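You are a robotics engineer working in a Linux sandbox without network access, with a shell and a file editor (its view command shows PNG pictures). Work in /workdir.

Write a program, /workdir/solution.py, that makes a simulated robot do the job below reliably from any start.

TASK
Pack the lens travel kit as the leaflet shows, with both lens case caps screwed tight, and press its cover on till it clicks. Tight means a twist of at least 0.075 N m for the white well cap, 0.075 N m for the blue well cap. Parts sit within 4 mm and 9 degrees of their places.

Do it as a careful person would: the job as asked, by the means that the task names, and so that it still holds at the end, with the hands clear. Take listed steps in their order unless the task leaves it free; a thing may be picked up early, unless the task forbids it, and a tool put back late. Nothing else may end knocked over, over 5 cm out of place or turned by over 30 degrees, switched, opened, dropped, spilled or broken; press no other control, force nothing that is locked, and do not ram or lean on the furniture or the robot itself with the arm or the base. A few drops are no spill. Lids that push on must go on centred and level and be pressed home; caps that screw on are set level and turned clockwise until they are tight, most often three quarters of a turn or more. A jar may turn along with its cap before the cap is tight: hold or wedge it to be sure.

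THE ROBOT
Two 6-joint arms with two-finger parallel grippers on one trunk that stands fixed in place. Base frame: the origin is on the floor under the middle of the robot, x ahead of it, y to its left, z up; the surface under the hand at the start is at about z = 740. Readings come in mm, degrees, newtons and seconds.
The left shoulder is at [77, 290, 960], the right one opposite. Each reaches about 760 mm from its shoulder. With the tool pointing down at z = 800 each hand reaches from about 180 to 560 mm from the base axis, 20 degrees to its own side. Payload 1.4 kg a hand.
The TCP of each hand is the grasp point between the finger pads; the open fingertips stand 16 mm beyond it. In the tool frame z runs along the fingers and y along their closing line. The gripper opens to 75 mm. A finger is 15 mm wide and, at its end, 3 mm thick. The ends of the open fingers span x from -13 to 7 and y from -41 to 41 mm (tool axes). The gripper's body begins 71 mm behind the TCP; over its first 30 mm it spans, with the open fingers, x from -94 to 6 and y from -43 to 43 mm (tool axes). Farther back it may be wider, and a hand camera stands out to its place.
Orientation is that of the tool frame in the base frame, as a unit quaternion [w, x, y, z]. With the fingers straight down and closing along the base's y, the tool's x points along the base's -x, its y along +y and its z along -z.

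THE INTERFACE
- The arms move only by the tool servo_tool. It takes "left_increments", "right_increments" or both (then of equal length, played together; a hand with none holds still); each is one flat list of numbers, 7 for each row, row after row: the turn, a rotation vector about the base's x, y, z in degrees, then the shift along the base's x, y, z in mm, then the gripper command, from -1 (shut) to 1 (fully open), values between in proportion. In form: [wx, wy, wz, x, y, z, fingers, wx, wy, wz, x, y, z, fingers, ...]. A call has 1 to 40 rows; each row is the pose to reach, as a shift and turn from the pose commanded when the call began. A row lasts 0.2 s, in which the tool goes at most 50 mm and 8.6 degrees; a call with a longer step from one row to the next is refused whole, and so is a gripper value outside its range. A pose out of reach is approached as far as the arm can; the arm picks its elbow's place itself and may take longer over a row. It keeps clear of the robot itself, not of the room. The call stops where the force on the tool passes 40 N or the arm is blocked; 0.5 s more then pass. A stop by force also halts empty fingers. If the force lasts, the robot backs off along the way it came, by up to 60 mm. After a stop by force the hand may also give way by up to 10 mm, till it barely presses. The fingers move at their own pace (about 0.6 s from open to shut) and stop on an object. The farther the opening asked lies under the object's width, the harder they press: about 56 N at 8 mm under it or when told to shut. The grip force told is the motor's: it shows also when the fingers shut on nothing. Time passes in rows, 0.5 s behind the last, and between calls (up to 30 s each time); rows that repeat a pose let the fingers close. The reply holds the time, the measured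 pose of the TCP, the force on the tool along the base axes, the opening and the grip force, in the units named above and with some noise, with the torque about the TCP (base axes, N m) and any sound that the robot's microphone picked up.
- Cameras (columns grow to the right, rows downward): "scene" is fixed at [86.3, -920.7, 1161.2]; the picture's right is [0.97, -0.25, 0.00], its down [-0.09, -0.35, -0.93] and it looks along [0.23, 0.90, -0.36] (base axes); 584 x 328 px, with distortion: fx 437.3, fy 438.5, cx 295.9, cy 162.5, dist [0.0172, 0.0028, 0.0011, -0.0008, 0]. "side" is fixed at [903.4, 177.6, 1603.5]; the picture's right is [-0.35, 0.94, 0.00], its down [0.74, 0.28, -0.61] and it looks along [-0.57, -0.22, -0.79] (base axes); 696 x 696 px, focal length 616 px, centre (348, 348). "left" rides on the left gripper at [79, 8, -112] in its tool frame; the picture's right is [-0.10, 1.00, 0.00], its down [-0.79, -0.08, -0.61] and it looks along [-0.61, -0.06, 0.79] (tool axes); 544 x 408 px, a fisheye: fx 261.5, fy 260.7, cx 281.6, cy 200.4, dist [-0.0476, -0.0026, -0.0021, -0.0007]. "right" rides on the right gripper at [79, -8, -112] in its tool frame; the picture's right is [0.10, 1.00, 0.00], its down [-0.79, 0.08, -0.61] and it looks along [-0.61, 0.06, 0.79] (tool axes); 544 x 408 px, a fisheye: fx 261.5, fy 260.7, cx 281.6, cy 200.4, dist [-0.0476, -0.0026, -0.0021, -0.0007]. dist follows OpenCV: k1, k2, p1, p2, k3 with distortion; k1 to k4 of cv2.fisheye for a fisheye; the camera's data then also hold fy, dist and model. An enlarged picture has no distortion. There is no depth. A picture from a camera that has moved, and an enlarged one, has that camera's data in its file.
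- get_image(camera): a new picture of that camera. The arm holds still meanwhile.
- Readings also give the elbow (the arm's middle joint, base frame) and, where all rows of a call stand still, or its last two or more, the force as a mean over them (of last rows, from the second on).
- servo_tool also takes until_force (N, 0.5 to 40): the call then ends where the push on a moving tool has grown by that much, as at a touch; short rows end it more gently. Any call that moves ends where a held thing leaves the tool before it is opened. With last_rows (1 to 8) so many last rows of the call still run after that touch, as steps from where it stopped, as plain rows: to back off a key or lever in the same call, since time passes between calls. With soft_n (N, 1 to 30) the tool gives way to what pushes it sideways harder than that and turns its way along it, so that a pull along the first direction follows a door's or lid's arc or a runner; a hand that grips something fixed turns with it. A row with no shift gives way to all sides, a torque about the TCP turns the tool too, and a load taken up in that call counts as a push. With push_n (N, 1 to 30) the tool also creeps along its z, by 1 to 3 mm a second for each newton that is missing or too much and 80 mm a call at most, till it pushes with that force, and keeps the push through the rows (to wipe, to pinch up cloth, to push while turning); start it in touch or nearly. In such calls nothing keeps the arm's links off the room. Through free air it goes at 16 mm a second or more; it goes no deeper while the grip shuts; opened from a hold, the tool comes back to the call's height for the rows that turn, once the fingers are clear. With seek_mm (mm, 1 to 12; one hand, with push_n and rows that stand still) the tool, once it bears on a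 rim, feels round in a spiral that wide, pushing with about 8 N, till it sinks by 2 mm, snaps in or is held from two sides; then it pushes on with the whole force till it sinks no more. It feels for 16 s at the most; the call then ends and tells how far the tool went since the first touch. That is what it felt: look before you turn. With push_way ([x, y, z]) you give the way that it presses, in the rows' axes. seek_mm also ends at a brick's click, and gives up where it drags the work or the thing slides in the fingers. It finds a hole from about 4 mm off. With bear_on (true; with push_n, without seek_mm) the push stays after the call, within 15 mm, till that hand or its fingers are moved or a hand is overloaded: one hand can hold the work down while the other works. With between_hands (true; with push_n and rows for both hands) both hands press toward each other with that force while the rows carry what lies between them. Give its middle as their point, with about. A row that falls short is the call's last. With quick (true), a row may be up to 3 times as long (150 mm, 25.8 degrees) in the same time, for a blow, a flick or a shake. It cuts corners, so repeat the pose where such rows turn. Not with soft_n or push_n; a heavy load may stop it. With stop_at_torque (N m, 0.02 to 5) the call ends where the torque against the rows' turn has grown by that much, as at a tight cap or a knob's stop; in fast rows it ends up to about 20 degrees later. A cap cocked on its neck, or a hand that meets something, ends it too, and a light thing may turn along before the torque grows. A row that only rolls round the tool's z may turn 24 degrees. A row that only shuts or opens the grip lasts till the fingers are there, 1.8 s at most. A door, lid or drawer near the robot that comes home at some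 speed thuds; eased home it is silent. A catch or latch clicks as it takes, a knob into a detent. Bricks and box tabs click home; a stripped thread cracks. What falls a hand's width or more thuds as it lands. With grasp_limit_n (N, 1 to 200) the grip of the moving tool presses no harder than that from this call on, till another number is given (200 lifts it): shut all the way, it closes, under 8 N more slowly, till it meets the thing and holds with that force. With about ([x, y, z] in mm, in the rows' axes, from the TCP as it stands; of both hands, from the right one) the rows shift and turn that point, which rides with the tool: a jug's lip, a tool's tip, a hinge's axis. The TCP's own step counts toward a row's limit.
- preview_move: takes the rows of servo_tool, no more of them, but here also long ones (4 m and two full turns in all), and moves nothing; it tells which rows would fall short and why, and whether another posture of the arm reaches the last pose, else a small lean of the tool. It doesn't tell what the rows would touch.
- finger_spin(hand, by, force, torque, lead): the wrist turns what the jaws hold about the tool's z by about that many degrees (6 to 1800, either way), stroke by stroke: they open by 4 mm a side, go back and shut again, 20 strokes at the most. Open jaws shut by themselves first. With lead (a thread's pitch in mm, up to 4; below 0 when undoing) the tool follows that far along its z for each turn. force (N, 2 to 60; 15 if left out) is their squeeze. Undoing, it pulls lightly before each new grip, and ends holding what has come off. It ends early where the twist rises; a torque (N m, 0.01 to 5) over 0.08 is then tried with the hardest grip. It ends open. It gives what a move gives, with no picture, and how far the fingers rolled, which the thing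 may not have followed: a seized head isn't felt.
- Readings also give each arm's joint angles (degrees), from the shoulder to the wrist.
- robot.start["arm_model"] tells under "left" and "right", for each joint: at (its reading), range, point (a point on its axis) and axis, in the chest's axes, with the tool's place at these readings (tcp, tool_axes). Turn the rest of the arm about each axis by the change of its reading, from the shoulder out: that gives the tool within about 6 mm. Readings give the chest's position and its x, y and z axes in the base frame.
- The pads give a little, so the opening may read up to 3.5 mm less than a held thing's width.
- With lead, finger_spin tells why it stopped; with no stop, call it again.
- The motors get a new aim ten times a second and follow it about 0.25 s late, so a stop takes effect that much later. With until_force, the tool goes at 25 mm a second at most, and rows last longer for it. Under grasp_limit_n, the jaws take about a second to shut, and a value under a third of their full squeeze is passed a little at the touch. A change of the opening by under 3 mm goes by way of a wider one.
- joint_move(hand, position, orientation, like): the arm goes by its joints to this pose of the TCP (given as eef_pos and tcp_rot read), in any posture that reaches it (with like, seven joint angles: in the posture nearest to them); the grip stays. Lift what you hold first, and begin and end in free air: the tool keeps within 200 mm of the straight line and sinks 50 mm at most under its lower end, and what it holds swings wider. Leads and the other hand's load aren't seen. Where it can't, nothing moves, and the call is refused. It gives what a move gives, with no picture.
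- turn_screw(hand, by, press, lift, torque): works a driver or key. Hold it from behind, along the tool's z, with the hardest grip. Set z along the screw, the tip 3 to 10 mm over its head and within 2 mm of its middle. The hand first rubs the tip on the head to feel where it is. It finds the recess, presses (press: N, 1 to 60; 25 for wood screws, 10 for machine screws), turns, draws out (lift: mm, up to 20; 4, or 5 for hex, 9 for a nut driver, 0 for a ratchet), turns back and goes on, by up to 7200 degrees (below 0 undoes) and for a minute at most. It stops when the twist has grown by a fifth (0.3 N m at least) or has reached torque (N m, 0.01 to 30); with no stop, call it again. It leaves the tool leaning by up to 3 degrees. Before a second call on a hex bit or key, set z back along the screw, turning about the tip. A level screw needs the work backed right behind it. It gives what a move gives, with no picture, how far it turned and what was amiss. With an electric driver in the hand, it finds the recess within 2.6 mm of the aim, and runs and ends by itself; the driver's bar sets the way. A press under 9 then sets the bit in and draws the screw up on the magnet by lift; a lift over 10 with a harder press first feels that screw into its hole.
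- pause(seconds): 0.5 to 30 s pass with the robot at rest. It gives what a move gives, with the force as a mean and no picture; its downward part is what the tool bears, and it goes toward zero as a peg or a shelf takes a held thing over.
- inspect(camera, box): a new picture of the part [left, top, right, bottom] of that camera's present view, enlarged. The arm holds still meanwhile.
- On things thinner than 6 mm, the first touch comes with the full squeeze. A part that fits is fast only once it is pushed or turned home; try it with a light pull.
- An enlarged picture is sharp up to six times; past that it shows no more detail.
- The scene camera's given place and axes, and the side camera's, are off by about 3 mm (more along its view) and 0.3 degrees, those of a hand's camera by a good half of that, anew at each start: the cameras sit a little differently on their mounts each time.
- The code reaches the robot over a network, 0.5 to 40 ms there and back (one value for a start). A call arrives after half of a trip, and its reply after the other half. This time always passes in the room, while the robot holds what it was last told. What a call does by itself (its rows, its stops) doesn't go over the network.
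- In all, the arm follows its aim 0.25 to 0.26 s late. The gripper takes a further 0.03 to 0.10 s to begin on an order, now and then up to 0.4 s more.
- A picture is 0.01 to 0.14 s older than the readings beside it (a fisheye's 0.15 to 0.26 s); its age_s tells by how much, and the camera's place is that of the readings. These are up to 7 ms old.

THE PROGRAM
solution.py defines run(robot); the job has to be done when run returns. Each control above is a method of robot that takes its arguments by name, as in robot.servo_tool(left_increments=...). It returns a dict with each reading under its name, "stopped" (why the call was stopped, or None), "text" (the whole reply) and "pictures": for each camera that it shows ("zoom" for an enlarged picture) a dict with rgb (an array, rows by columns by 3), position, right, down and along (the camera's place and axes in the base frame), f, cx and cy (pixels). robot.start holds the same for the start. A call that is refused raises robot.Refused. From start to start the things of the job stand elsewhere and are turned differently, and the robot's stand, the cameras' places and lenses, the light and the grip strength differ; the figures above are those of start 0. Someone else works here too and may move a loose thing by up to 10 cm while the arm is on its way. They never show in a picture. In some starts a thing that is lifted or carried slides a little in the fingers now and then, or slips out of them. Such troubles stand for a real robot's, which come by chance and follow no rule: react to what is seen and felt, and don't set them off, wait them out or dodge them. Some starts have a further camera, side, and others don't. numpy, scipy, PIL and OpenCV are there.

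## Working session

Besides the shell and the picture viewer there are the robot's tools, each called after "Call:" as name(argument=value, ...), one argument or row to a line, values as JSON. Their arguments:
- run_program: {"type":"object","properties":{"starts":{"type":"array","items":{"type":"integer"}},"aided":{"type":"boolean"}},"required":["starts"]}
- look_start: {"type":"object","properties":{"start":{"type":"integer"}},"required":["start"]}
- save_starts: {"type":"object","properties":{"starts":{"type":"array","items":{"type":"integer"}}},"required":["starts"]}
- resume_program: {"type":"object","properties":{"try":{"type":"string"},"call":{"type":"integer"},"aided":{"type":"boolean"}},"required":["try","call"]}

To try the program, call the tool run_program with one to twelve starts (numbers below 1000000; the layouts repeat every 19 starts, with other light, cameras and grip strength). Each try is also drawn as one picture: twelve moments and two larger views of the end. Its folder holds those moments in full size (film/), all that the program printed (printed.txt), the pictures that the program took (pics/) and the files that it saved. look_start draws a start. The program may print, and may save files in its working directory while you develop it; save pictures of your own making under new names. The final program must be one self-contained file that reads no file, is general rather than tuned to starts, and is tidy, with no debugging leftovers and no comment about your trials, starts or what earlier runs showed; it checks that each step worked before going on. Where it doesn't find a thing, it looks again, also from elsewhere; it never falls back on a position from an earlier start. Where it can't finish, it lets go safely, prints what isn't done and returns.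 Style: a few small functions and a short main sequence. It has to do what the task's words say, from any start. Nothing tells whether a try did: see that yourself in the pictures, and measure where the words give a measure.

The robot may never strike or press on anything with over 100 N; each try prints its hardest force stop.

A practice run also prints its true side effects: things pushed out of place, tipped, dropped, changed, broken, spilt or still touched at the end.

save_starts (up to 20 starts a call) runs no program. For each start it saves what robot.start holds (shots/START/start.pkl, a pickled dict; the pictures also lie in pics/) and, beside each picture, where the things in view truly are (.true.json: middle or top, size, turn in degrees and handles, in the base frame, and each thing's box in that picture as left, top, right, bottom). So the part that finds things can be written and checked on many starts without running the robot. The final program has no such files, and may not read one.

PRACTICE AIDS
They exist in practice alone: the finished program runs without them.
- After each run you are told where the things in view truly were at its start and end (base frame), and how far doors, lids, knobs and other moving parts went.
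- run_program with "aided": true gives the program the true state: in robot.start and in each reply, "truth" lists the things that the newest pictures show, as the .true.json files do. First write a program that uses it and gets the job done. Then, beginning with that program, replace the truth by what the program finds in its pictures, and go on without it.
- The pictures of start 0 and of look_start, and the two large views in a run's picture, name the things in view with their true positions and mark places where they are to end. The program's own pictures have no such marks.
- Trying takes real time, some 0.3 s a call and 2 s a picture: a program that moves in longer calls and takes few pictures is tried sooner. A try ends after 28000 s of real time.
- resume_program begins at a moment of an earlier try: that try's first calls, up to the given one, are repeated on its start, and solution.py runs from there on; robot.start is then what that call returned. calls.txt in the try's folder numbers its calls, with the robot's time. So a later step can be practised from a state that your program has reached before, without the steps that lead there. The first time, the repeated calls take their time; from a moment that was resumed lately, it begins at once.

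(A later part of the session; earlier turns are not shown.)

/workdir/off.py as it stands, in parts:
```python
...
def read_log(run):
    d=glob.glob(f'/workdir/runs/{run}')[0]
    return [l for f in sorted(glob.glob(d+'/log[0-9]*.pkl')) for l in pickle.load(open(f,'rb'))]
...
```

```bash
cd /workdir && cat src/p7_skills.py src/p8_main.py dev.py rec.py
```

```text
# ---------------------------------------------------------------- handling a part

TIGHT = 0.22


def pick(planner, grip):
    """Takes the part after a close look; gives its pose in the tool's frame."""
    bench, part, hand, views = planner.bench, planner.part, grip.hand, []
    bench.use(hand)
    hand.opening = planner.opening(grip.width, part.pose @ grip.tool)
    T, part.pose = part.pose, None
    for approach in (hand.fly, hand.move):
        approach(shift(z=42) @ T @ grip.tool)
        views.append(bench.look_at(hand, part, T))
        old = T  #D
        score, T = stand(views, part, T, 8)
        print('     pre %.2f' % score, change(old, T), 'z %.1f' % T[2, 3])  #D
        if score < 0.4:
            raise Trouble('it is not where it was')
    hand.move(shift(z=22) @ T @ grip.tool)
    hand.settle(T @ grip.tool)
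    hand.grip(0)
    print('     gap', hand.gap, hand.reply[hand.side + '_grasp_force'])  #D
    if hand.gap < 0.8 * grip.width - 2:
        raise Trouble('the fingers missed it')
    held, part.showing = inv(hand.pose) @ T, part.solids
    hand.move(shift(z=25) @ hand.pose, step=8)
    return held


def measure(bench, hand, part, guess, spread, watchers):
    """Fits a part that is in or by the hand, against the kit. The guess is a function, as both may be set right."""
    views, settings = [], []
    for watcher in watchers:
        screens = [] if watcher is hand else list(apply(hand.pose, finger_solids(hand.gap) + GRIPPER))
        settings.append(bench.sight_kit(watcher, screens + part.hulls(guess())))
        views.append(bench.look_at(watcher, part, guess(), screens))
        views[-1].pose = inv(bench.kit.pose) @ (np.eye(4) if settings[-1] is None else settings[-1]) @ views[-1].pose
    seen = fit(views, part.showing, inv(bench.kit.pose) @ guess(), spread * np.r_[1, 1, 0.01 + (part.turns is not ROUND), 1, 1, 1])
    print('     seen %.2f' % seen.support, change(inv(bench.kit.pose) @ guess(), seen.pose), np.sqrt(np.diag(seen.covariance)))  #D
    return seen._replace(pose=bench.kit.pose @ seen.pose)


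def sight_held(bench, hand, part, held, watchers):
    """The held part's pose in the tool's frame, as these hands' cameras see it."""
    seen = measure(bench, hand, part, lambda: hand.pose @ held, [3, 3, 3, 3, 3, 2], watchers)
    if seen.support < 0.3:
        raise Trouble('it is not in the fingers as it should be')
    return inv(hand.pose) @ seen.pose


def peck(hand, T, depth):
    """Lowers the tool to T, and lifts it again, till the part sinks in there by some of this depth."""
    offset = np.zeros(2)
    for _ in range(6):
        hand.move(shift(*offset, 8) @ T, shift(*offset, -9) @ T, step=3)
        miss = (T - hand.pose)[:3, 3]
        print('     peck', offset, change(T, hand.pose))  #D
        if miss[2] > min(4, 0.6 * depth):
            hand.move(shift(*offset, -depth - 7) @ T, step=4)
            return True
        offset = np.clip(offset + 0.6 * miss[:2], -3, 3)
    hand.move(shift(z=12) @ T, step=6)
    return False


def insert(bench, hand, part, held):
    """Carries the held part over its seat, measures it there and sets it in."""
    depth = -part.seat[2, 3] if part.seat[2, 3] < 0 else 9
    mouth = shift(z=depth) @ part.seat
    hand.fly(bench.kit.pose @ mouth @ inv(held), 945 if part.solids is HANDLE else CRUISE)
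    held = sight_held(bench, hand, part, held, [hand])
    hand.move(*(shift(z=z) @ bench.kit.pose @ mouth @ inv(held) for z in (60, 25, 8)), step=20)
    for _ in range(4):
        held = sight_held(bench, hand, part, held, [hand, bench.other_hand(hand)])
        if peck(hand, bench.kit.pose @ mouth @ inv(held), depth):
            print('     home', change(bench.kit.pose @ part.seat, hand.pose @ held))  #D
            return
    raise Trouble('it would not go in')


def let_go(planner, hand):
    hand.grip(planner.opening(hand.gap + 1, hand.pose))
    hand.move(shift(z=40) @ hand.pose, step=10)


def twist(planner, hand):
    """Turns the gripped cap clockwise as far as the arm can; tells how far, and whether it met the set torque."""
    start, axis = hand.pose, planner.bench.kit.pose @ planner.part.seat
    arc = (axis @ turn(z=-angle) @ inv(axis) @ start for angle in range(0, 250, 5))
    arc = list(itertools.takewhile(lambda T: planner.cost(hand, shift(z=3) @ T, hand.gap) < 25, arc))
    why = hand.send([hand.reading_for(shift(z=-8) @ T) for T in arc], stop_at_torque=TIGHT)
    return (20 - heading(hand.pose @ inv(start))) % 360 - 20, 'torque' in (why or '')


def regrip(planner, hand):
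    """Grips the cap anew, where a hand has the longest stroke ahead of it; gives that hand."""
    bench = planner.bench
    let_go(planner, hand)
    bench.sight_kit(hand)
    costs = planner.costs(bench.kit.pose @ planner.part.seat, 8)
    strokes = np.cumprod([turned(costs, -angle) < 15 for angle in range(0, 195, 15)], axis=0).sum(0)
    costs[bench.hands.index(hand)] -= 3
    hand, tool, width = planner.cheapest(costs - 2 * strokes)
    T = bench.kit.pose @ planner.part.seat @ tool
    height = 0 if hand is bench.working else CRUISE
    bench.use(hand)
    hand.opening = planner.opening(width, T)
    hand.fly(shift(z=30) @ T, height)
    bench.sight_kit(hand)
    hand.settle(bench.kit.pose @ planner.part.seat @ tool)
    hand.grip(0)
    return hand


def screw_tight(planner, hand):
    """Turns the cap, stroke by stroke, till a fresh grip meets the set torque at once; gives the hand that holds it."""
    total = 0
    for _ in range(9):
        angle, tight = twist(planner, hand)
        total += angle
        print('     twist', hand.side, 'tilt %.0f turn %.0f' % (180 - lean(hand.pose), angle), tight, hand.gap, (inv(planner.bench.kit.pose @ planner.part.seat) @ hand.pose @ shift(-.5, 0, 10))[:3, 3])  #D
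        if tight and angle < 15:
            if total < 180:
                raise Trouble('it jammed on its neck')
            return hand
        hand = regrip(planner, hand)
    raise Trouble('it did not get tight')


def press_home(hand):
    """Presses on the cover, a little harder each time, till after it has clicked."""
    for _ in range(8):
        clicked = 'snap' in hand.heard or 'click' in hand.heard
        hand.send(hand.path([shift(z=-5) @ hand.command], 3))
        if clicked:
            return
    raise Trouble('it did not click')


def check_seated(bench, hand, part):
    """Looks whether the part sits in its place; if not, it is noted where it stands instead."""
    part.showing = sunk(part.solids, -part.seat[2, 3])
    seen = measure(bench, hand, part, lambda: bench.kit.pose @ part.seat, [2, 2, 2, 1, 1, 3], [hand, bench.other_hand(hand)])
    off = change(bench.kit.pose @ part.seat, seen.pose)
    part.pose = seen.pose if seen.support > 0.3 else None
    part.packed = part.pose is not None and norm(off[:3]) < 8 and norm(off[3:]) < 4.5
    if not part.packed:
        raise Trouble('it does not sit in its place')


def bring(bench, part):
    """Takes a part to its seat and makes it fast there, or takes it to a stopover."""
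    planner = Planner(bench, part)
    cost, grip, stopover = planner.plan()
    print('==', part.name, REC.n, grip.hand.side, 'cost %.1f width %d tilt %.0f' % (cost, grip.width, 180 - lean(grip.tool)), part.pose[:3, 3], 'HOP' * (stopover is not None))  #D
    if cost > 1000:
        part.pose = None
        raise Trouble('no hand gets at it')
    hand, held = grip.hand, pick(planner, grip)
    if stopover is not None:
        hand.fly(stopover @ inv(held))
        hand.move(*(shift(z=z) @ stopover @ inv(held) for z in (20, -4)), step=8)
        let_go(planner, hand)
        part.pose = stopover
        return
    part.seat, hand.heard = planner.best_seat(grip, held), ''
    insert(bench, hand, part, held)
    if part.name.endswith('cap'):
        hand = screw_tight(planner, hand)
    elif part.solids is HANDLE:
        press_home(hand)
    let_go(planner, hand)
    check_seated(bench, hand, part)


def back_off(hand):
    """Lowers what the hand may hold till it rests, lets go and rises."""
    if hand.opening == 0 and hand.gap > 2:
        for _ in range(25):
            if hand.send(hand.path([shift(z=-8) @ hand.command], 8)) or (hand.reading - hand.command)[2, 3] > 6:
                break
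    hand.grip(max(hand.opening, hand.gap + 8))
    hand.send(hand.path([hand.reading_for(hand.eased(shift(z=60) @ hand.pose))], 10))


def pack(bench, part):
    for _ in range(5):
        bench.find(part)
        alike = [other for other in bench.others(None) if other.name == part.name and not other.packed]
        if len(alike) > 1:
            share_out(bench, alike)
        try:
            bring(bench, part)
        except Trouble as trouble:
            print(f'The {part.name}: {trouble}.')
            print('TROUBLE', REC.n)  #D
            back_off(bench.working)
        if part.packed:
            return
    raise Trouble(f'the {part.name} could not be packed')


def run(robot):
    bench = Bench(robot)
    try:
        bench.survey()
        for part in bench.parts:
            pack(bench, part)
        bench.use(None)
        print('The kit is packed and its cover has clicked on.')
    except (Trouble, robot.Refused) as trouble:
        back_off(bench.working)
        print(f'Stopped: {trouble}. Not done:', ', '.join(part.name for part in bench.parts if not part.packed))


_pack=pack
def pack(bench,part):
    if bench.rounds>4: raise Trouble('too many rounds')
    try: _pack(bench,part)
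    except Trouble as e: print('GIVEUP',e)


import pickle, traceback, time
np.set_printoptions(precision=2,suppress=True,linewidth=170)
class Rec:
    def __init__(s,robot):
        s.r=robot; s.start=robot.start; s.Refused=robot.Refused; s.n=0; s.files=0; s.log=[('start',{},s.pack(robot.start))]
    def pack(s,r):
        return {a:({c:{d:(cv2.imencode('.png',e)[1] if d=='rgb' else e) for d,e in p.items()} for c,p in b.items()} if a=='pictures' else b) for a,b in r.items()}
    def flush(s):
        pickle.dump(s.log,open('log%02d.pkl'%s.files,'wb')); s.files+=1; s.log=[]
    def __getattr__(s,name):
        def call(**k):
            r=getattr(s.r,name)(**k); s.n+=1
            s.log.append((name,k,s.pack(r)))
            if len(s.log)>=100: s.flush()
            extra=[l for l in r['text'].split('\n') if not l.startswith(('time','left_','right_','chest','left joints allow','right joints allow'))]
            if extra and name not in('inspect','get_image'): print('   TEXT',s.n,name,extra)
            return r
        return call
_run=run
def run(robot):
    global REC
    REC=robot=Rec(robot);t0=time.time();err=''
    try: _run(robot)
    except Exception: err=traceback.format_exc()[-700:]
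    robot.flush()
    print(err+'\n'*3000+'calls %d real %.0f cpu %.0f'%(robot.n,time.time()-t0,time.process_time()),err[-80:])
```

```bash
cd /workdir && cat pr.sh smoke.py ed.py; ls runs | tail -20; ./pr.sh 021_start3 'settle\|kit ' | cut -c1-170 | sed -n 1,260p
```

```text
#!/bin/bash
# pr.sh run [pattern-to-drop]
grep . /workdir/runs/$1/printed.txt | grep -v "${2:- kit \|settle\|TEXT\| find }" | tr -s ' ' | sed '/seen/s/\] \[.*//' | cut -c1-130
# smoke.py layouts : runs solution.py against a kinematic echo with stubbed vision
from t9 import *
import io,contextlib
time.sleep=lambda s:None
class Echo:
    Refused=Replay.Refused
    def __init__(s,st):
        s.start=s.r=pickle.load(open(f'shots/{st}/start.pkl','rb'));s.T={k:read_pose(s.r,k) for k in('left','right')};s.M={k:inv(s.T[k])@camera_pose(s.start['pictures'][k]) for k in s.T};s.n=0;s.t=0;s.turned=0;s.pics=0
    def inspect(s,camera,box):
        assert 0<=box[0]<box[2]<=544 and 0<=box[1]<box[3]<=408,box
        s.n+=1;s.pics+=1;C=s.T[camera]@s.M[camera]
        return dict(pictures=dict(zoom=dict(rgb=np.full((64,64,3),170,np.uint8),f=60,cx=32,cy=32,position=C[:3,3],right=C[:3,0],down=C[:3,1],along=C[:3,2])))
    def servo_tool(s,**k):
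        s.r=dict(s.r,stopped=None,text='',heard='snap');s.n+=1
        for side in s.T:
            if side+'_increments' in k:
                R=np.reshape(k[side+'_increments'],(-1,7));P=[s.T[side]]+[changed(s.T[side],r[:6]) for r in R];s.t+=.5+.2*len(R)
                D=np.array([change(a,b) for a,b in zip(P,P[1:])]);assert norm(D[:,:3]).max()<8.6 and norm(D[:,3:]).max()<50 and 0<len(R)<=40 and abs(R[:,6]).max()<=1,(norm(D[:,:3]).max(),len(R))
                base=np.array([60,300 if side=='left' else -300,960]);lw=min(leeway(joints(base,T)) for T in P)
                if lw<-1: print('LEEWAY',s.n,side,lw,min((joints(base,T) for T in P),key=leeway).round(),file=sys.stderr)
                if 'stop_at_torque' in k:
                    if s.turned>=900: s.turned=0
                    if s.turned>=275: s.turned=1000
                    for i,d in enumerate(D):
                        s.turned-=d[2]
                        if s.turned>=275: P=P[:i+2];s.r['stopped']='torque';break
                s.T[side]=T=P[-1];x,y,z,w=Rotation.from_matrix(T[:3,:3]).as_quat();s.r[side+'_eef_pos']=T[:3,3].tolist();s.r[side+'_tcp_rot']=[w,x,y,z]
                s.r[side+'_finger_gap']=(R[-1,6]+1)*37.5 or s.width-1
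        return s.r
for st in map(int,sys.argv[1:]):
    G={};exec(compile(open('solution.py').read().split('import pickle, traceback')[0],'solution.py','exec'),G);E=G['REC']=Echo(st);b0=bench(st)
    G['fit']=lambda v,s,g,*a,**k:G['Fit'](g,1,200,np.eye(6))
    G['match_kit']=lambda *a,**k:G['Find'](1,b0.kit.pose)
    G['search']=lambda v,p,*a:[G['Find'](1,o.pose) for o in b0.parts+b0.spares if o.name==p.name and o.pose is not None]
    pk=G['pick']
    def pick2(P,g,*a): E.width=g.width;return pk(P,g,*a)
    G['pick']=pick2
    o=io.StringIO()
    try:
        with contextlib.redirect_stdout(o): G['run'](E)
    finally: open('tmp/smoke.txt','w').write(o.getvalue())
    print(st,'calls',E.n,'pics',E.pics,'t %.0f'%E.t,*[l[:60].strip() for l in o.getvalue().split('\n') if l.startswith(('The','Stop','GIVE','     twist')) or 'HOP' in l],sep=' | ')
def sub(f,a,b):
    import glob
    f=glob.glob(f'/workdir/src/p{f}_*.py')[0] if isinstance(f,int) else f
    s=open(f).read(); assert s.count(a)==1,(f,a,s.count(a)); open(f,'w').write(s.replace(a,b))
015_start3
015_start6
015_start7
015_start8
016_start3
016_start7
017_start3
018_start3
019_start3
020_start0
020_start1
020_start6
021_start0
021_start1
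021_start12
021_start2
021_start3
021_start7
022_start11
022_start3
 find cover 0.94 [491. 228. 744.] 0.93 [491. 228. 743.]
 find lens case 0.82 [ 353. -289. 743.] 0.28 [ 554. -121. 744.] 0.26 [310. 159. 748.] 0.23 [408. 47. 745.]
 find solution bottle 0.82 [ 322. -487. 740.]
 find saline bottle 0.70 [ 240. -156. 741.]
 find cleaner bottle 0.88 [ 482. -459. 741.] 0.26 [281. 12. 742.]
 find tweezers tube 0.88 [ 467. -332. 746.]
 find mirror 0.70 [ 463. -252. 750.] 0.29 [305. 196. 743.] 0.28 [305. 196. 743.] 0.24 [306. 283. 740.] 0.22 [ 317. -278. 747.]
 find drops bottle 0.81 [548. -14. 740.] 0.21 [ 205. -279. 743.]
 find wipes 0.92 [285. 10. 740.] 0.37 [736. 571. 740.] 0.35 [597. 570. 742.] 0.26 [ 477. -459. 747.] 0.20 [ 489. -461. 740.]
 find wand 0.87 [ 467. -398. 746.]
 find blue blister 0.81 [361. 140. 745.] 0.73 [362. 317. 745.] 0.66 [309. 185. 745.] 0.63 [310. 273. 746.] 0.34 [ 473. -239. 752.]
 find purple blister 0.68 [308. 140. 746.] 0.63 [361. 273. 745.] 0.54 [310. 317. 745.] 0.53 [361. 229. 745.]
 find green blister 0.59 [309. 229. 745.] 0.55 [360. 185. 744.]
 find white cap 0.69 [ 331. -235. 745.] 0.42 [ 375. -288. 746.] 0.33 [ 164. -225. 742.] 0.22 [ 162. -278. 742.] 0.20 [ 475. -420. 
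 find blue cap 0.92 [ 545. -134. 741.] 0.29 [ 331. -289. 748.]
== lens case 54 right cost 0.7 width 26 tilt 0 [ 353.11 -288.94 742.69] 
 pre 0.74 [ 0.06 0.14 -0.22 -0.76 0.3 2.46] z 745.1
 pre 0.63 [-0.03 -0.05 0.63 -0.21 0.41 -0.72] z 744.4
 gap 24.4 58.5
 seen 0.88 [ 0.23 0.01 -0.31 -0.47 0.4 -0.31
 seen 0.90 [-0.12 -0.42 -0.16 0.16 0.15 -0.22
 peck [0. 0.] [ 0.15 -0.05 -0.02 0.17 0.56 -3.07]
 home [ 0.14 -0.05 -0.04 0.58 1.05 -1.93]
 seen 0.78 [-0.25 -0.47 0.05 0.01 -0.47 -1.31
== white cap 78 right cost 2.9 width 32 tilt 5 [ 331.4 -234.87 744.55] 
 pre 0.82 [-0.01 -0.01 -0. 0.24 -0.51 -0.22] z 744.3
 pre 0.71 [ 0. -0.02 -0. -0.5 -0.29 -0.37] z 744.0
 gap 30.9 58.4
 seen 0.57 [-1.48 0.8 -0. -0.09 0.5 -0.92
 seen 0.43 [ 5.61 -7.95 -0. 0.23 -1.02 0.91
 peck [0. 0.] [-0.09 -0.33 0.25 -0.09 1.59 -5.64]
 home [-0.02 -0.24 0.09 0.48 1.08 2.47]
 twist right tilt 3 turn 180 False 30.9 [1.03 0.5 9.94]
 twist right tilt 6 turn 184 False 31.1 [1.82 0.48 5.96]
 TEXT 114 servo_tool ['stopped in row 21 (right hand): the torque grew by the amount asked; the commanded pose is now the measured
 twist right tilt 4 turn 87 True 30.9 [-1.64 -0.26 8.56]
 TEXT 125 servo_tool ['stopped in row 4 (right hand): the torque grew by the amount asked; the commanded pose is now the measured 
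 twist right tilt 6 turn 2 True 31.1 [ 1.07 -1. 6.96]
 seen 0.53 [ 0.34 -1.91 0. 0.65 -0.38 -0.76
== blue cap 131 right cost 3.9 width 32 tilt 0 [ 544.71 -133.83 740.77] 
 pre 0.94 [-0. -0.01 -0. 1.36 -0.35 -0.63] z 740.1
 pre 0.94 [ 0.01 0. -0. -0.06 -0.03 0.38] z 740.5
 gap 30.9 57.9
 seen 1.00 [ 0.06 0.9 0. 0.54 -1.55 -0.58
 seen 0.57 [ 1.75 4.7 0. -0.78 0.17 -0.88
 peck [0. 0.] [ 0.72 0.12 -0.17 -0.47 0.49 -6.48]
 home [ 0.86 -0.06 -0.32 0.79 1.22 0.19]
 twist right tilt 6 turn 170 False 30.9 [0.05 0.3 9.08]
 twist right tilt 7 turn 185 False 31.2 [10.57 2.89 9.82]
 twist right tilt 8 turn 185 False 31.7 [13.5 3.3 8.79]
 twist right tilt 5 turn 185 False 32.0 [ 3.91 -6.03 7.71]
 twist right tilt 5 turn 186 False 31.9 [ 5.1 -10.97 7.68]
 twist right tilt 7 turn 185 False 31.9 [ 8.49 -6.38 7.3 ]
 TEXT 204 servo_tool ['stopped in row 9 (right hand): the torque grew by the amount asked; the commanded pose is now the measured 
 twist right tilt 5 turn 25 True 31.2 [-1.09 0.25 6.73]
 TEXT 215 servo_tool ['stopped in row 3 (right hand): the torque grew by the amount asked; the commanded pose is now the measured 
 twist right tilt 10 turn 2 True 31.5 [-0.87 -0.44 7.59]
 seen 0.82 [ 0.79 1.98 0. -2.11 -0.23 0.42
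== blue blister 221 left cost 0.3 width 7 tilt 5 [362.32 317.3 745.28] 
 pre 0.99 [ 0.05 0.27 -1.64 -0.81 -1.46 0.17] z 745.4
 pre 0.99 [ 0.08 0.08 -0.05 -0.03 -0.76 -2.5 ] z 742.9
 gap 6.1 57.6
 seen 0.94 [-0.44 -1.23 -0.56 1.65 -1.29 -0.4 
 seen 0.83 [-0.2 -2.93 0.73 -0.71 0.07 2.12
 peck [0. 0.] [-0.13 -0.27 0.15 0.71 0.19 -1.67]
 peck [-0.42 -0.11] [ 0.41 0.15 0.32 -0.27 1.18 -2.83]
 peck [-0.26 -0.82] [ 0.14 -0.06 0.25 0.75 -1.23 -1.84]
 peck [-0.71 -0.08] [ 0.21 -0.15 0.27 0.2 -0.14 -1.62]
 peck [-0.84 0. ] [ 0.21 -0.15 0.3 0.22 -0.28 -1.63]
 peck [-0.97 0.17] [ 0.41 0.15 0.35 -1.28 1.12 -5.62]
 home [ 0.23 0.01 0.25 -1.23 0.1 -0.5 ]
 seen 0.81 [-0.23 -1.26 -0.61 0.25 -0.25 -0.56
== blue blister 255 left cost 1.5 width 7 tilt 0 [360.97 140.46 745.28] 
 pre 0.98 [ 0.06 0.27 -0.53 0.07 -1.06 -0.84] z 744.4
 pre 0.90 [ 0.05 0.12 0.25 -0.06 -0.33 -1.55] z 742.9
 gap 6.1 57.4
 seen 0.98 [-0.9 -1.29 -0.81 1.53 -1.77 -0.77
 seen 0.98 [ 0.29 0.04 0.26 1.28 -0.93 -0.67
 peck [0. 0.] [ 0.1 -0.01 0.3 0.29 -1.87 -4.81]
 home [ 0.33 -0.12 0.3 1. -1.38 11.96]
 seen 0.93 [-0.88 1.79 -0.13 0.37 -0.65 -3.81
== blue blister 283 left cost 1.5 width 7 tilt 5 [309.66 272.73 745.69] 
 pre 0.94 [-0.03 -0.1 0.06 -0.32 -1.51 -0.42] z 745.3
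 pre 0.98 [ 0.06 0.05 -0.23 -0.26 -0.37 -1.85] z 743.4
 gap 6.1 58.0
 seen 0.90 [-0.55 -0.15 -1.19 0.56 -1.67 0.5 
 seen 0.96 [ 0.28 -1.87 0.32 1.33 -0.35 -0.92
 peck [0. 0.] [ 0.18 -0.1 0.46 0.82 -0.71 -3.37]
 peck [-0.49 0.42] [ 0.18 -0.1 0.46 -0.19 -0.51 -3.37]
 peck [-0.38 0.73] [ 0.18 -0.1 0.41 0.69 -1.02 -3.18]
 peck [-0.8 1.34] [ 0.18 -0.1 0.43 -1.25 1.01 -4.04]
 home [ 0.15 0.31 0.41 -2.09 0.58 -2.5 ]
 seen 0.94 [-0.96 1.39 1.26 0.09 -0.86 -2.96
== blue blister 313 left cost 1.6 width 7 tilt 5 [308.91 184.87 745.31] 
 pre 0.97 [-0. 0.05 -1.13 0.21 -1.34 -0.23] z 745.1
 pre 0.96 [ 0.04 -0.06 -0.02 0.02 -0.62 -2.22] z 742.9
 gap 6.1 57.9
 seen 0.90 [-0.33 -0.95 -1.35 0.27 -1.66 -0.51
 seen 1.00 [-0.7 -0.95 0.4 0.18 -0.5 0.55
 peck [0. 0.] [-0.15 -0.21 0.42 1.32 -1.11 -3.69]
 peck [-0.79 0.67] [ 0.01 -0.23 0.42 0.09 0.18 -3.58]
 peck [-0.84 0.56] [-0.17 -0.37 0.33 -0.52 -0.32 -3.07]
 peck [-0.53 0.76] [-0.06 -0.14 0.39 -0.85 -0.2 -3.39]
 peck [-0.02 0.88] [-0.06 -0.14 0.28 -1.43 0.84 -4.96]
 home [ 0.08 0.25 0.37 -1.7 0.26 -2.53]
 seen 0.97 [-0.8 0.93 1.23 0.05 -0.7 -2.41
== purple blister 345 left cost 0.3 width 7 tilt 10 [361.42 272.66 745.42] 
 pre 0.91 [-0.01 -0.26 0.69 -0.07 -1.73 -0.47] z 744.9
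 pre 0.90 [ 0. 0.05 0.12 -0.3 -0.15 -0.33] z 744.6
 gap 6.0 57.8
 seen 1.00 [-0.23 -1.76 -1.6 2.01 -2.14 -1.55
 seen 0.61 [-0.11 -0.62 0.35 0.99 -0.4 -0.02
 peck [0. 0.] [ 0.11 -0. 0.49 -0.5 0.66 -3.42]
 peck [ 0.3 -0.4] [ 0.2 0.06 0.33 0.35 -0.66 -3.25]
 peck [ 0.09 -0. ] [ 0.47 0.27 0.3 -0.58 1.05 -5.35]
 home [ 0.13 0.14 0.16 -1.24 -0.15 -2.42]
 seen 0.82 [-0.73 -1.22 0.47 0.02 -0.16 -0.46
== purple blister 375 left cost 1.4 width 7 tilt 5 [360.9 228.84 745.48] 
 pre 1.00 [ 0. 0.17 -1.54 0.34 -0.57 -0.28] z 745.2
 pre 0.98 [-0.03 -0.04 -0.04 -0.14 0.19 0.08] z 745.3
 gap 6.0 57.8
 seen 0.83 [-0.53 -0.55 -1.31 2.26 -1.16 -1.12
 seen 0.98 [ 0.28 -1.42 0.48 1.91 -0.24 -2.19
 peck [0. 0.] [ 0.27 -0.28 0.47 0.04 -0.3 -4.13]
 home [ 0.27 -0.28 0.47 0.41 -0.16 12.74]
 seen 0.79 [-0.6 -2.86 0.02 -1.9 -0.76 -3.68
== purple blister 402 left cost 1.3 width 7 tilt 0 [308.3 140.24 745.65] 
 pre 0.95 [-0.02 -0.06 -0.19 0.89 -0.05 -0.34] z 745.3
 pre 0.85 [ 0.02 -0.04 0.23 -0.04 -0.08 -0.37] z 744.9
 gap 6.1 58.2
 seen 0.80 [-0.78 -1.13 -2.29 0.65 -1.36 -1.58
 seen 0.92 [-0.31 0.31 1.3 0.03 -0.17 -1.78
 peck [0. 0.] [ 0.09 -0.35 0.71 0.05 0.13 -4.47]
 home [ 0.16 -0.44 0.71 -0.05 -0.69 12. ]
 seen 0.72 [-0.74 0.42 -0.13 0.38 0.03 -2.09
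== purple blister 428 left cost 1.3 width 7 tilt 0 [310.13 317.35 745.31] 
 pre 0.97 [ 0.01 -0.05 0.88 -0.23 -1.31 0.01] z 745.3
 pre 0.97 [-0. -0.06 -0.14 -0.08 0.01 -0.07] z 745.2
 gap 6.0 58.1
 seen 0.84 [-0.53 -0.69 -1.99 0.48 -0.83 -0.79
 seen 0.94 [-0.75 -1.6 0.13 1.34 -0.81 -1.58
 peck [0. 0.] [ 0.13 0.05 0.46 0.62 0.61 -3.97]
 peck [-0.37 -0.36] [ 0.23 0.12 0.47 0.35 -1.12 -3.72]
 peck [-0.58 0.31] [ 0.22 0.12 0.47 -0.57 -0.21 -3.9 ]
 peck [-0.24 0.43] [ 0.14 0.05 0.4 -0.01 -0.47 -3. ]
 peck [-0.24 0.71] [ 0.12 -0.11 0.42 0.15 -0.36 -4.08]
 home [ 0.12 -0.11 0.46 -0.39 -0.77 13.31]
 seen 0.77 [-0.34 0.52 -0.19 0.26 -0.5 -1.47
== mirror 462 right cost 0.0 width 5 tilt 0 [ 463.18 -251.78 750.11] 
 pre 0.95 [ 0.02 -0.03 0.45 2.73 -1.53 -0.75] z 749.4
 pre 0.93 [ 0.03 0.02 -0.05 -0.01 -0.84 1.6 ] z 751.0
 gap 3.9 58.3
 seen 0.64 [ 0.19 1.08 -0.24 0.34 0.68 -0.28
 seen 0.85 [-0.16 -0.81 -1.1 -2.14 -0.04 -3.81
 peck [0. 0.] [-0.09 0.2 -0.49 -1.79 0.86 0.35]
 peck [ 1.07 -0.52] [ 0.25 -0.25 -0.8 0.78 -0.24 -8.16]
 home [ 0.15 -0.32 -0.86 1.38 0.4 0.03]
 seen 0.91 [-0.64 -0.08 -0.11 -0.2 -0.52 0.05
== wipes 489 right cost 0.5 width 12 tilt 0 [285.36 9.87 740.38] 
 pre 1.00 [-0.06 0.08 0.06 0.27 0.3 -0.46] z 739.9
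 pre 1.00 [-0.03 0.04 0.02 0.09 -0.09 -0.32] z 739.6
 gap 11.1 58.2
 seen 0.96 [ 0.7 -0.94 0.03 -0.47 0.64 -0.3 
 seen 0.93 [-0.56 1.78 -0.47 0.51 0.12 2.22
 peck [0. 0.] [ 0.78 -0.39 -1.12 1.67 -0.4 0.36]
 peck [-1. 0.24] [ 0.64 -0.2 -0.97 -0.3 0.49 -6.75]
 home [ 0.54 -0.26 -0.97 -0.22 1.09 0.44]
 seen 0.94 [ 0.15 -0.8 -1.43 0.75 0.32 0.95
== tweezers tube 517 right cost 0.0 width 14 tilt 0 [ 466.83 -332.16 746. ] 
 pre 0.88 [-0.09 0.01 -0. -0.91 -0.73 -1.08] z 744.9
 pre 0.85 [-0.08 -0.13 -0. 0.19 -0.52 -1.16] z 743.8
 gap 12.7 57.6
 seen 0.84 [-0.96 0.46 -0. -1.26 -0.16 -0.5 
 seen 0.81 [ 0.11 -0.43 0. 0.33 -0.63 2.01
 peck [0. 0.] [-0.38 -0.17 -0.98 0.46 0.83 -7.27]
 home [-0.51 0.05 -1.05 0.49 0.03 -1.08]
 seen 0.93 [-0.07 0.4 -0. -0.43 -0.45 -0.59
== wand 542 right cost 2.7 width 12 tilt 20 [ 466.88 -397.69 746.29] 
 pre 0.90 [ 0.17 -0.05 -0. -0.71 1.57 -0.56] z 745.7
 pre 0.89 [ 0.21 0.12 -0. -0.48 0.66 0.58] z 746.3
 gap 10.5 57.8
 seen 0.89 [ 0.04 1.54 0. 0.55 0.51 -0.21
 seen 0.86 [ 0.32 0.2 0. -0.46 0.09 0.38
 peck [0. 0.] [ 0.64 -0.41 -0.9 1.51 2.56 0.43]
 peck [-0.9 -1.53] [ 0.41 -0.29 -0.79 -0.32 -0.09 -6.44]
 home [ 0.41 -0.29 -0.79 0.39 -0.82 0.37]
 seen 0.87 [ 0.24 0.11 0. 0.21 -0.38 -0.03
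== solution bottle 567 right cost 0.4 width 19 tilt 15 [ 321.56 -486.52 740.23] 
 pre 0.91 [-0.07 -0.01 0. -0.51 0.84 0.28] z 740.5
 pre 0.90 [-0.01 -0.02 0. 0.03 -0.1 -0.29] z 740.2
 gap 17.6 58.1
 seen 0.89 [-0.16 0.76 0. 0.62 0.46 -0.14
 seen 0.90 [-0.21 -0.34 0. -0.72 -1. -0.52
 peck [0. 0.] [ 0.11 -0.19 -0.91 -0.06 0.05 -10.6 ]
 home [ 0.16 -0.41 -0.93 0.85 0.33 -0.81]
 seen 0.90 [-0.04 0.06 0. 0.51 -0.6 -0.14
== saline bottle 594 right cost 0.2 width 19 tilt 5 [ 239.98 -156.15 741.13] 
 pre 0.77 [ 0.25 -0.04 -0. -0.56 -0.04 -0.85] z 740.3
 pre 0.70 [0.04 0.02 0. 0.03 0.41 0.15] z 740.4
 gap 17.6 58.2
 seen 0.78 [ 0. -0.59 -0. -0.27 -0.41 1.66
 seen 0.83 [-0.25 0.32 0. 0.28 -0.09 -1.59
 peck [0. 0.] [-0.36 -0.32 -0.9 2.11 -0.13 -0.65]
 peck [-1.27 0.08] [-0.24 -0.14 -0.8 -1.51 0.68 -8.73]
 home [-0.24 -0.13 -0.78 -1.24 0.14 -1.04]
 seen 0.63 [ 0.09 0.85 0. -0.16 -0.74 0.01
== cleaner bottle 619 right cost 0.1 width 19 tilt 5 [ 482. -458.73 741.36] 
 pre 0.94 [-0.04 -0.17 0. -1.08 0.85 -1.3 ] z 740.1
 pre 0.92 [ 0.05 -0.05 0. -0.04 -0.06 -0.05] z 740.0
 gap 17.6 58.2
 seen 0.82 [ 0.31 0.03 -0. -1.17 -1.17 1.07
 seen 0.86 [ 0.58 0.11 -0. -0.26 0.69 -0.55
 peck [0. 0.] [-0.37 -0.68 -0.74 -0.28 0.44 -7.67]
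 home [-0.49 -0.66 -0.83 0.64 0.72 0.12]
 seen 0.90 [-1.21 0.39 0. 0.41 -1.14 -0.12
== drops bottle 643 right cost 1.1 width 13 tilt 20 [548.15 -13.8 740.36] 
 pre 0.96 [ 0.02 -0.05 -0. -1.07 -0.06 0.74] z 741.1
 pre 0.94 [ 0.04 -0.06 -0. 0.52 -0.01 -0.67] z 740.4
 gap 11.4 58.0
 seen 0.91 [ 0.01 0.23 -0. 0.09 -0.65 0.18
 seen 0.90 [ 0.11 -1.18 -0. 0.12 0.49 -0.17
 peck [0. 0.] [ 0.1 -0.27 -0.97 -0.16 0.11 -6. ]
 home [ 0.19 -0.2 -0.96 0.51 0.06 0.01]
 seen 0.91 [ 0.03 -0.25 -0. 0.69 -0.34 0.19
== cover 671 left cost 0.6 width 15 tilt 15 [490.62 228.1 743.52] 
 pre 1.00 [ 0.1 0.01 0.28 1.26 -0.24 0.46] z 744.0
 pre 0.97 [ 0.18 0.02 -0.04 -0.18 0.33 -0.02] z 744.0
 gap 15.3 58.1
 seen 0.98 [-0.17 0.59 -0.92 -1.08 -1. -0.77
 seen 1.00 [-0.12 -0.54 0.5 1.32 -0.12 -0.57
 peck [0. 0.] [ 0.57 0.14 0.31 -1.93 0.95 -1.68]
 peck [ 1.16 -0.57] [ 0.82 0.18 0.19 -0.37 0.64 -9.7 ]
 TEXT 698 servo_tool ['heard: snap']
 home [ 0.6 0.29 0.13 -1.33 1.45 -1.11]
 seen 0.99 [-0.22 0.68 0.42 -1.05 0.29 -0.66
calls 707 real 1862 cpu 69 
```

```bash
cd /workdir && cat off.py rp.py grab.py t9.py | cut -c1-220; ls runs/021_start3 | head -20
```

```text
# offline helpers
from dv import *
import time,sys,os
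for _f in sorted(glob.glob('/workdir/src/p[0-9]_*.py')): exec(compile(open(_f).read(),_f,'exec'))
class Fake:
    def __init__(s,start): s.start=start
    def inspect(s,**k): return {'pictures':{'zoom':s.pic}}
def survey_views(st):
    L=pickle.load(open(f'/workdir/runs/009_start{st}/log.pkl','rb'))
    rb=Fake(pickle.load(open(f'/workdir/shots/{st}/start.pkl','rb')))
    H={s:Hand(rb,s) for s in('left','right')}; W=[];Z=[]
    for s,r,p,k in L:
        H[s].note(r); rb.pic=p; W.append(H[s].look())
        if k: rb.pic=k; Z.append(H[s].look())
    return list(H.values()),W,Z
def show(view,items,scale=1):
    im=cv2.resize(np.uint8(np.clip(view.raw/view.hand.white*215,0,255)),None,fx=scale,fy=scale,interpolation=cv2.INTER_CUBIC)
    for c in cv2.findContours(view.free,cv2.RETR_LIST,cv2.CHAIN_APPROX_SIMPLE)[0]: cv2.polylines(im,[np.int32(c*scale)],True,(255,140,0),1)
    for solids,T in items:
        X=outline(view,solids,T)[0]
        for u in (view.project(apply(T,X))+.5)*scale-.5: cv2.circle(im,(int(round(u[0])),int(round(u[1]))),1 if scale>1 else 0,(255,0,0) if solids is KIT_PRINT else (0,255,0),-1)
    return im
def sheet(ims,f,cols=4,size=None):
    if size: ims=[cv2.resize(i,(size,size*i.shape[0]//i.shape[1]),interpolation=cv2.INTER_AREA) for i in ims]
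    ims=list(ims)+[ims[0]*0]*(-len(ims)%cols)
    save(f,np.vstack([np.hstack(ims[i:i+cols]) for i in range(0,len(ims),cols)]))
class _H: pass
def shot_view(s):
    h=_H();h.q=None;h.play=0;h.gap=s['gap'];h.white=s['white'];h.mount=inv(s['tool'])@s['pose'];h.pose_at=lambda *a:s['tool'];h.side=s['side']
    return View(h,dict(rgb=s['raw'],f=s['f'],cx=s['centre'][0]+.5,cy=s['centre'][1]+.5))
def tri(V,U):
    A=np.zeros((3,3));b=np.zeros(3)
    for v,u in zip(V,U):
        if u is None: continue
        d=unit(v.rays(np.array(u,float)));P=np.eye(3)-np.outer(d,d);A+=P;b+=P@v.pose[:3,3]
    return np.linalg.solve(A,b)
def plan_view(v,T,w,h,s):
    x,y=np.meshgrid((np.arange(int(w*s))+.5)/s-w/2,h/2-(np.arange(int(h*s))+.5)/s)
    return np.uint8(np.clip(sample(v.raw,v.project(apply(T,np.dstack([x,y,0*x]))))/v.hand.white*215,0,255))
def scatter(x,y,r,size=400,ry=None,txt=''):
    ry=ry or r;im=np.full((size,size,3),255,np.uint8)
    for t in np.linspace(0,size-1,9).astype(int): im[t]=225;im[:,t]=225
    im[size//2]=150;im[:,size//2]=150
    for a,b in zip(x,y): cv2.circle(im,(int((a/r+1)*size/2),int((1-b/ry)*size/2)),2,(200,0,0),-1)
    cv2.putText(im,'%s +-%g,%g'%(txt,r,ry),(4,14),0,.5,(0,0,0));return im
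def read_pose(r, side):
    w, x, y, z = r[side + '_tcp_rot']
    return pose(Rotation.from_quat([x, y, z, w]).as_matrix(), r[side + '_eef_pos'])
def read_log(run):
    d=glob.glob(f'/workdir/runs/{run}')[0]
    return [l for f in sorted(glob.glob(d+'/log[0-9]*.pkl')) for l in pickle.load(open(f,'rb'))]
def unpack(r):
    r=dict(r)
    if 'pictures' in r: r['pictures']={c:dict(p,rgb=cv2.imdecode(p['rgb'],1)) for c,p in r['pictures'].items()}
    return r
class Done(BaseException): pass
class Replay:
    Refused=type('Refused',(Exception,),{})
    def __init__(s,run,stop=None,lenient=False): s.L=read_log(run); s.start=unpack(s.L[0][2]); s.n=0; s.stop=stop or len(s.L)-1; s.lenient=lenient
    def __getattr__(s,name):
        def call(**k):
            if s.n>=s.stop: raise Done()
            s.n+=1
            if s.L[s.n][0]!=name: print('DIVERGED at',s.n,name,s.L[s.n][0]); raise Done()
            r=unpack(s.L[s.n][2])
            if s.lenient: r['text']=''
            return r
        return call
# rp.py run a b [exp] : replays the run's own solution.py and draws the fits made between calls a and b
from off import *
import io,contextlib
time.sleep=lambda s:None
def replay(run,stop=None,src=None,quiet=True):
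    d=glob.glob(f'/workdir/runs/{run}')[0];s=open(src or d+'/solution.py').read().split('import pickle, traceback')[0]
    G={};exec(compile(s,'sol','exec'),G);R=Replay(run,stop);F=[];f0=G['fit'];G['REC']=R
    def fit2(views,solids,guess,spread,reach=5,**k):
        r=f0(views,solids,guess,spread,reach,**k)
        import copy;F.append((R.n,[copy.copy(v) for v in views],solids,guess,spread,reach,r));return r
    s0=G['search'];cf=d+'/search.pkl';C=pickle.load(open(cf,'rb')) if os.path.exists(cf) else {}
    def search2(views,part,*a):
        k=(R.n,part.name)
        if k not in C: G['fit']=f0;C[k]=[tuple(x) for x in s0(views,part,*a)];G['fit']=fit2;pickle.dump(C,open(cf,'wb'))
        return [G['Find'](*x) for x in C[k]]
    G['fit']=fit2;G['search']=search2
    try:
        with contextlib.redirect_stdout(io.StringIO() if quiet else sys.stdout): G['run'](R)
    except (Done,Exception) as e: print('end:',repr(e))
    return G,F
def draw(F,scale=1):
    ims=[]
    for n,V,solids,guess,spread,reach,r in F:
        for v in V:
            im=show(v,[(solids,r.pose)],scale);cv2.putText(im,'%d %s %.2f'%(n,v.hand.side[0],r.support),(4,24),0,.9,(255,255,0),2);ims.append(im)
    return ims
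if __name__=='__main__':
    ns=list(map(int,sys.argv[2].split(',')));G,F=replay(sys.argv[1],max(ns))
    F=[f for f in F if any(a<=f[0]<=b for a,b in zip(ns[::2],ns[1::2])) and (f[2] is G['KIT_PRINT'])==('kit' in sys.argv)]
    sheet(draw(F),'tmp/s.png',5,380)
from rp import *
np.set_printoptions(precision=2,suppress=True,linewidth=170)
def grab(run):
    s=open(f'runs/{run}/solution.py').read().split('import pickle, traceback')[0];G={};exec(compile(s,'sol','exec'),G);R=G['REC']=Replay(run);V=[]
    def s2(views,*a): V.extend(views);raise Done()
    G['search']=s2
    try:
        with contextlib.redirect_stdout(io.StringIO()): G['run'](R)
    except Done: return V
if __name__=='__main__':
  for run,c in(('021_start1',(385,-373)),('021_start3',(425,-320)),('021_start12',(530,-320))):
    V=grab(run);V=[v for v in V if v.hand.side=='right'];o=[]
    for h in(6,10,14,18):
      for w in(316,320,324):
        S=[(block((w,w-80,0),(w,w-80,h),bevel=5),'dark')];f=fit(V,S,shift(*c,740),[.3,.3,3,10,10,1],10);f=fit(V,S,f.pose,[.3,.3,3,10,10,1],3);o.append((f.support,h,w,f.pose[:3,3],heading(f.pose)))
    for x in sorted(o,key=lambda x:-x[0])[:3]: print(run,'%.2f'%x[0],*x[1:4],'%.1f'%x[4])
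from off import *
LAY={**pickle.load(open('tmp/layA.pkl','rb')),**pickle.load(open('tmp/layB.pkl','rb'))}
def bench(st):
    b=Bench(Fake(pickle.load(open(f'shots/{st}/start.pkl','rb'))));D=LAY[st]
    b.kit=Kit(b.hands,np.eye(4));b.kit.state=D['kit']
    for h in b.hands: i=D['order'].index(h.side);h.errors=D['kit'][23*i:23*i+23]
    for p,T in zip(b.parts+b.spares,D['poses']): p.pose=T
    if b.parts[-1].pose is None: b.parts[-1].pose=shift(585,245,744)@turn(z=-90)
    b.find_kit=b.calibrate=b.look_round=lambda *a:0;b.survey();return b
def tell(g): return '%s w%d t%d z%d'%(g.hand.side[0],g.width,180-lean(g.tool)+.5,g.tool[2,3])
if __name__=='__main__':
  for st in map(int,sys.argv[1:]):
    b=bench(st);o=[];t0=time.time()
    for p in b.parts:
        if p.pose is None: o.append(p.name+' missing');continue
        al=[x for x in b.parts if x.name==p.name and not x.packed and x.pose is not None]
        if len(al)>1: share_out(b,al)
        for k in range(3):
            P=Planner(b,p);c,g,s=P.plan()
            if c>14 or lean(g.tool)<135 or s is not None: o.append('%s c%.0f %s %s'%(p.name[:8],c,tell(g),'' if s is None else 'HOP %s'%s[:2,3].round()))
            if s is None: break
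            p.pose=s
        p.seat=P.best_seat(g,inv(g.tool));p.pose=b.kit.pose@p.seat;p.packed=True
    print(st,*o,'t%.0f'%(time.time()-t0),sep='; ')
calls.txt
film
film.png
log00.pkl
log01.pkl
log02.pkl
log03.pkl
log04.pkl
log05.pkl
log06.pkl
log07.pkl
pics
printed.txt
solution.py
```

```bash
cd /workdir && cat > q.py <<'E'
from rp import *
np.set_printoptions(precision=2,suppress=True,linewidth=170)
L=read_log('021_start3')
for n in range(232,246):
    r=L[n][2]
    print(n,L[n][0],L[n][1].get('camera'),[(t['name'][:14],t.get('middle'),t.get('turn')) for t in r.get('truth',[]) if 'kit' in t['name'] or t.get('middle',[0,0,0])[2]>785][:3])
print(L[240][2].get('truth')[:2])
E
python3 q.py | cut -c1-700
```

```text
232 servo_tool None [('travel kit bas', None, None)]
233 inspect left [('travel kit bas', None, None)]
234 inspect left [('travel kit bas', None, None)]
235 inspect left [('travel kit bas', None, None)]
236 servo_tool None [('travel kit bas', None, None)]
237 inspect left [('travel kit bas', None, None)]
238 inspect left [('travel kit bas', None, None)]
239 inspect left [('travel kit bas', None, None)]
240 inspect right [('travel kit bas', None, None)]
241 inspect right [('travel kit bas', None, None)]
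242 servo_tool None [('travel kit bas', None, None)]
243 servo_tool None [('travel kit bas', None, None)]
244 servo_tool None [('travel kit bas', None, None)]
245 servo_tool None [('travel kit bas', None, None)]
[{'name': 'travel kit base', 'centre': [415.0, -47.0, 752.0], 'size': [216.0, 156.0, 24.0], 'yaw': -107.0, 'tilt': 0, 'foot_top_z': [740.0, 764.0]}, {'name': 'blue lens blister', 'centre': [444.0, 29.0, 802.0], 'size': [28.0, 7.0, 46.0], 'yaw': -106.0, 'tilt': 1, 'foot_top_z': [779.0, 826.0]}]
```

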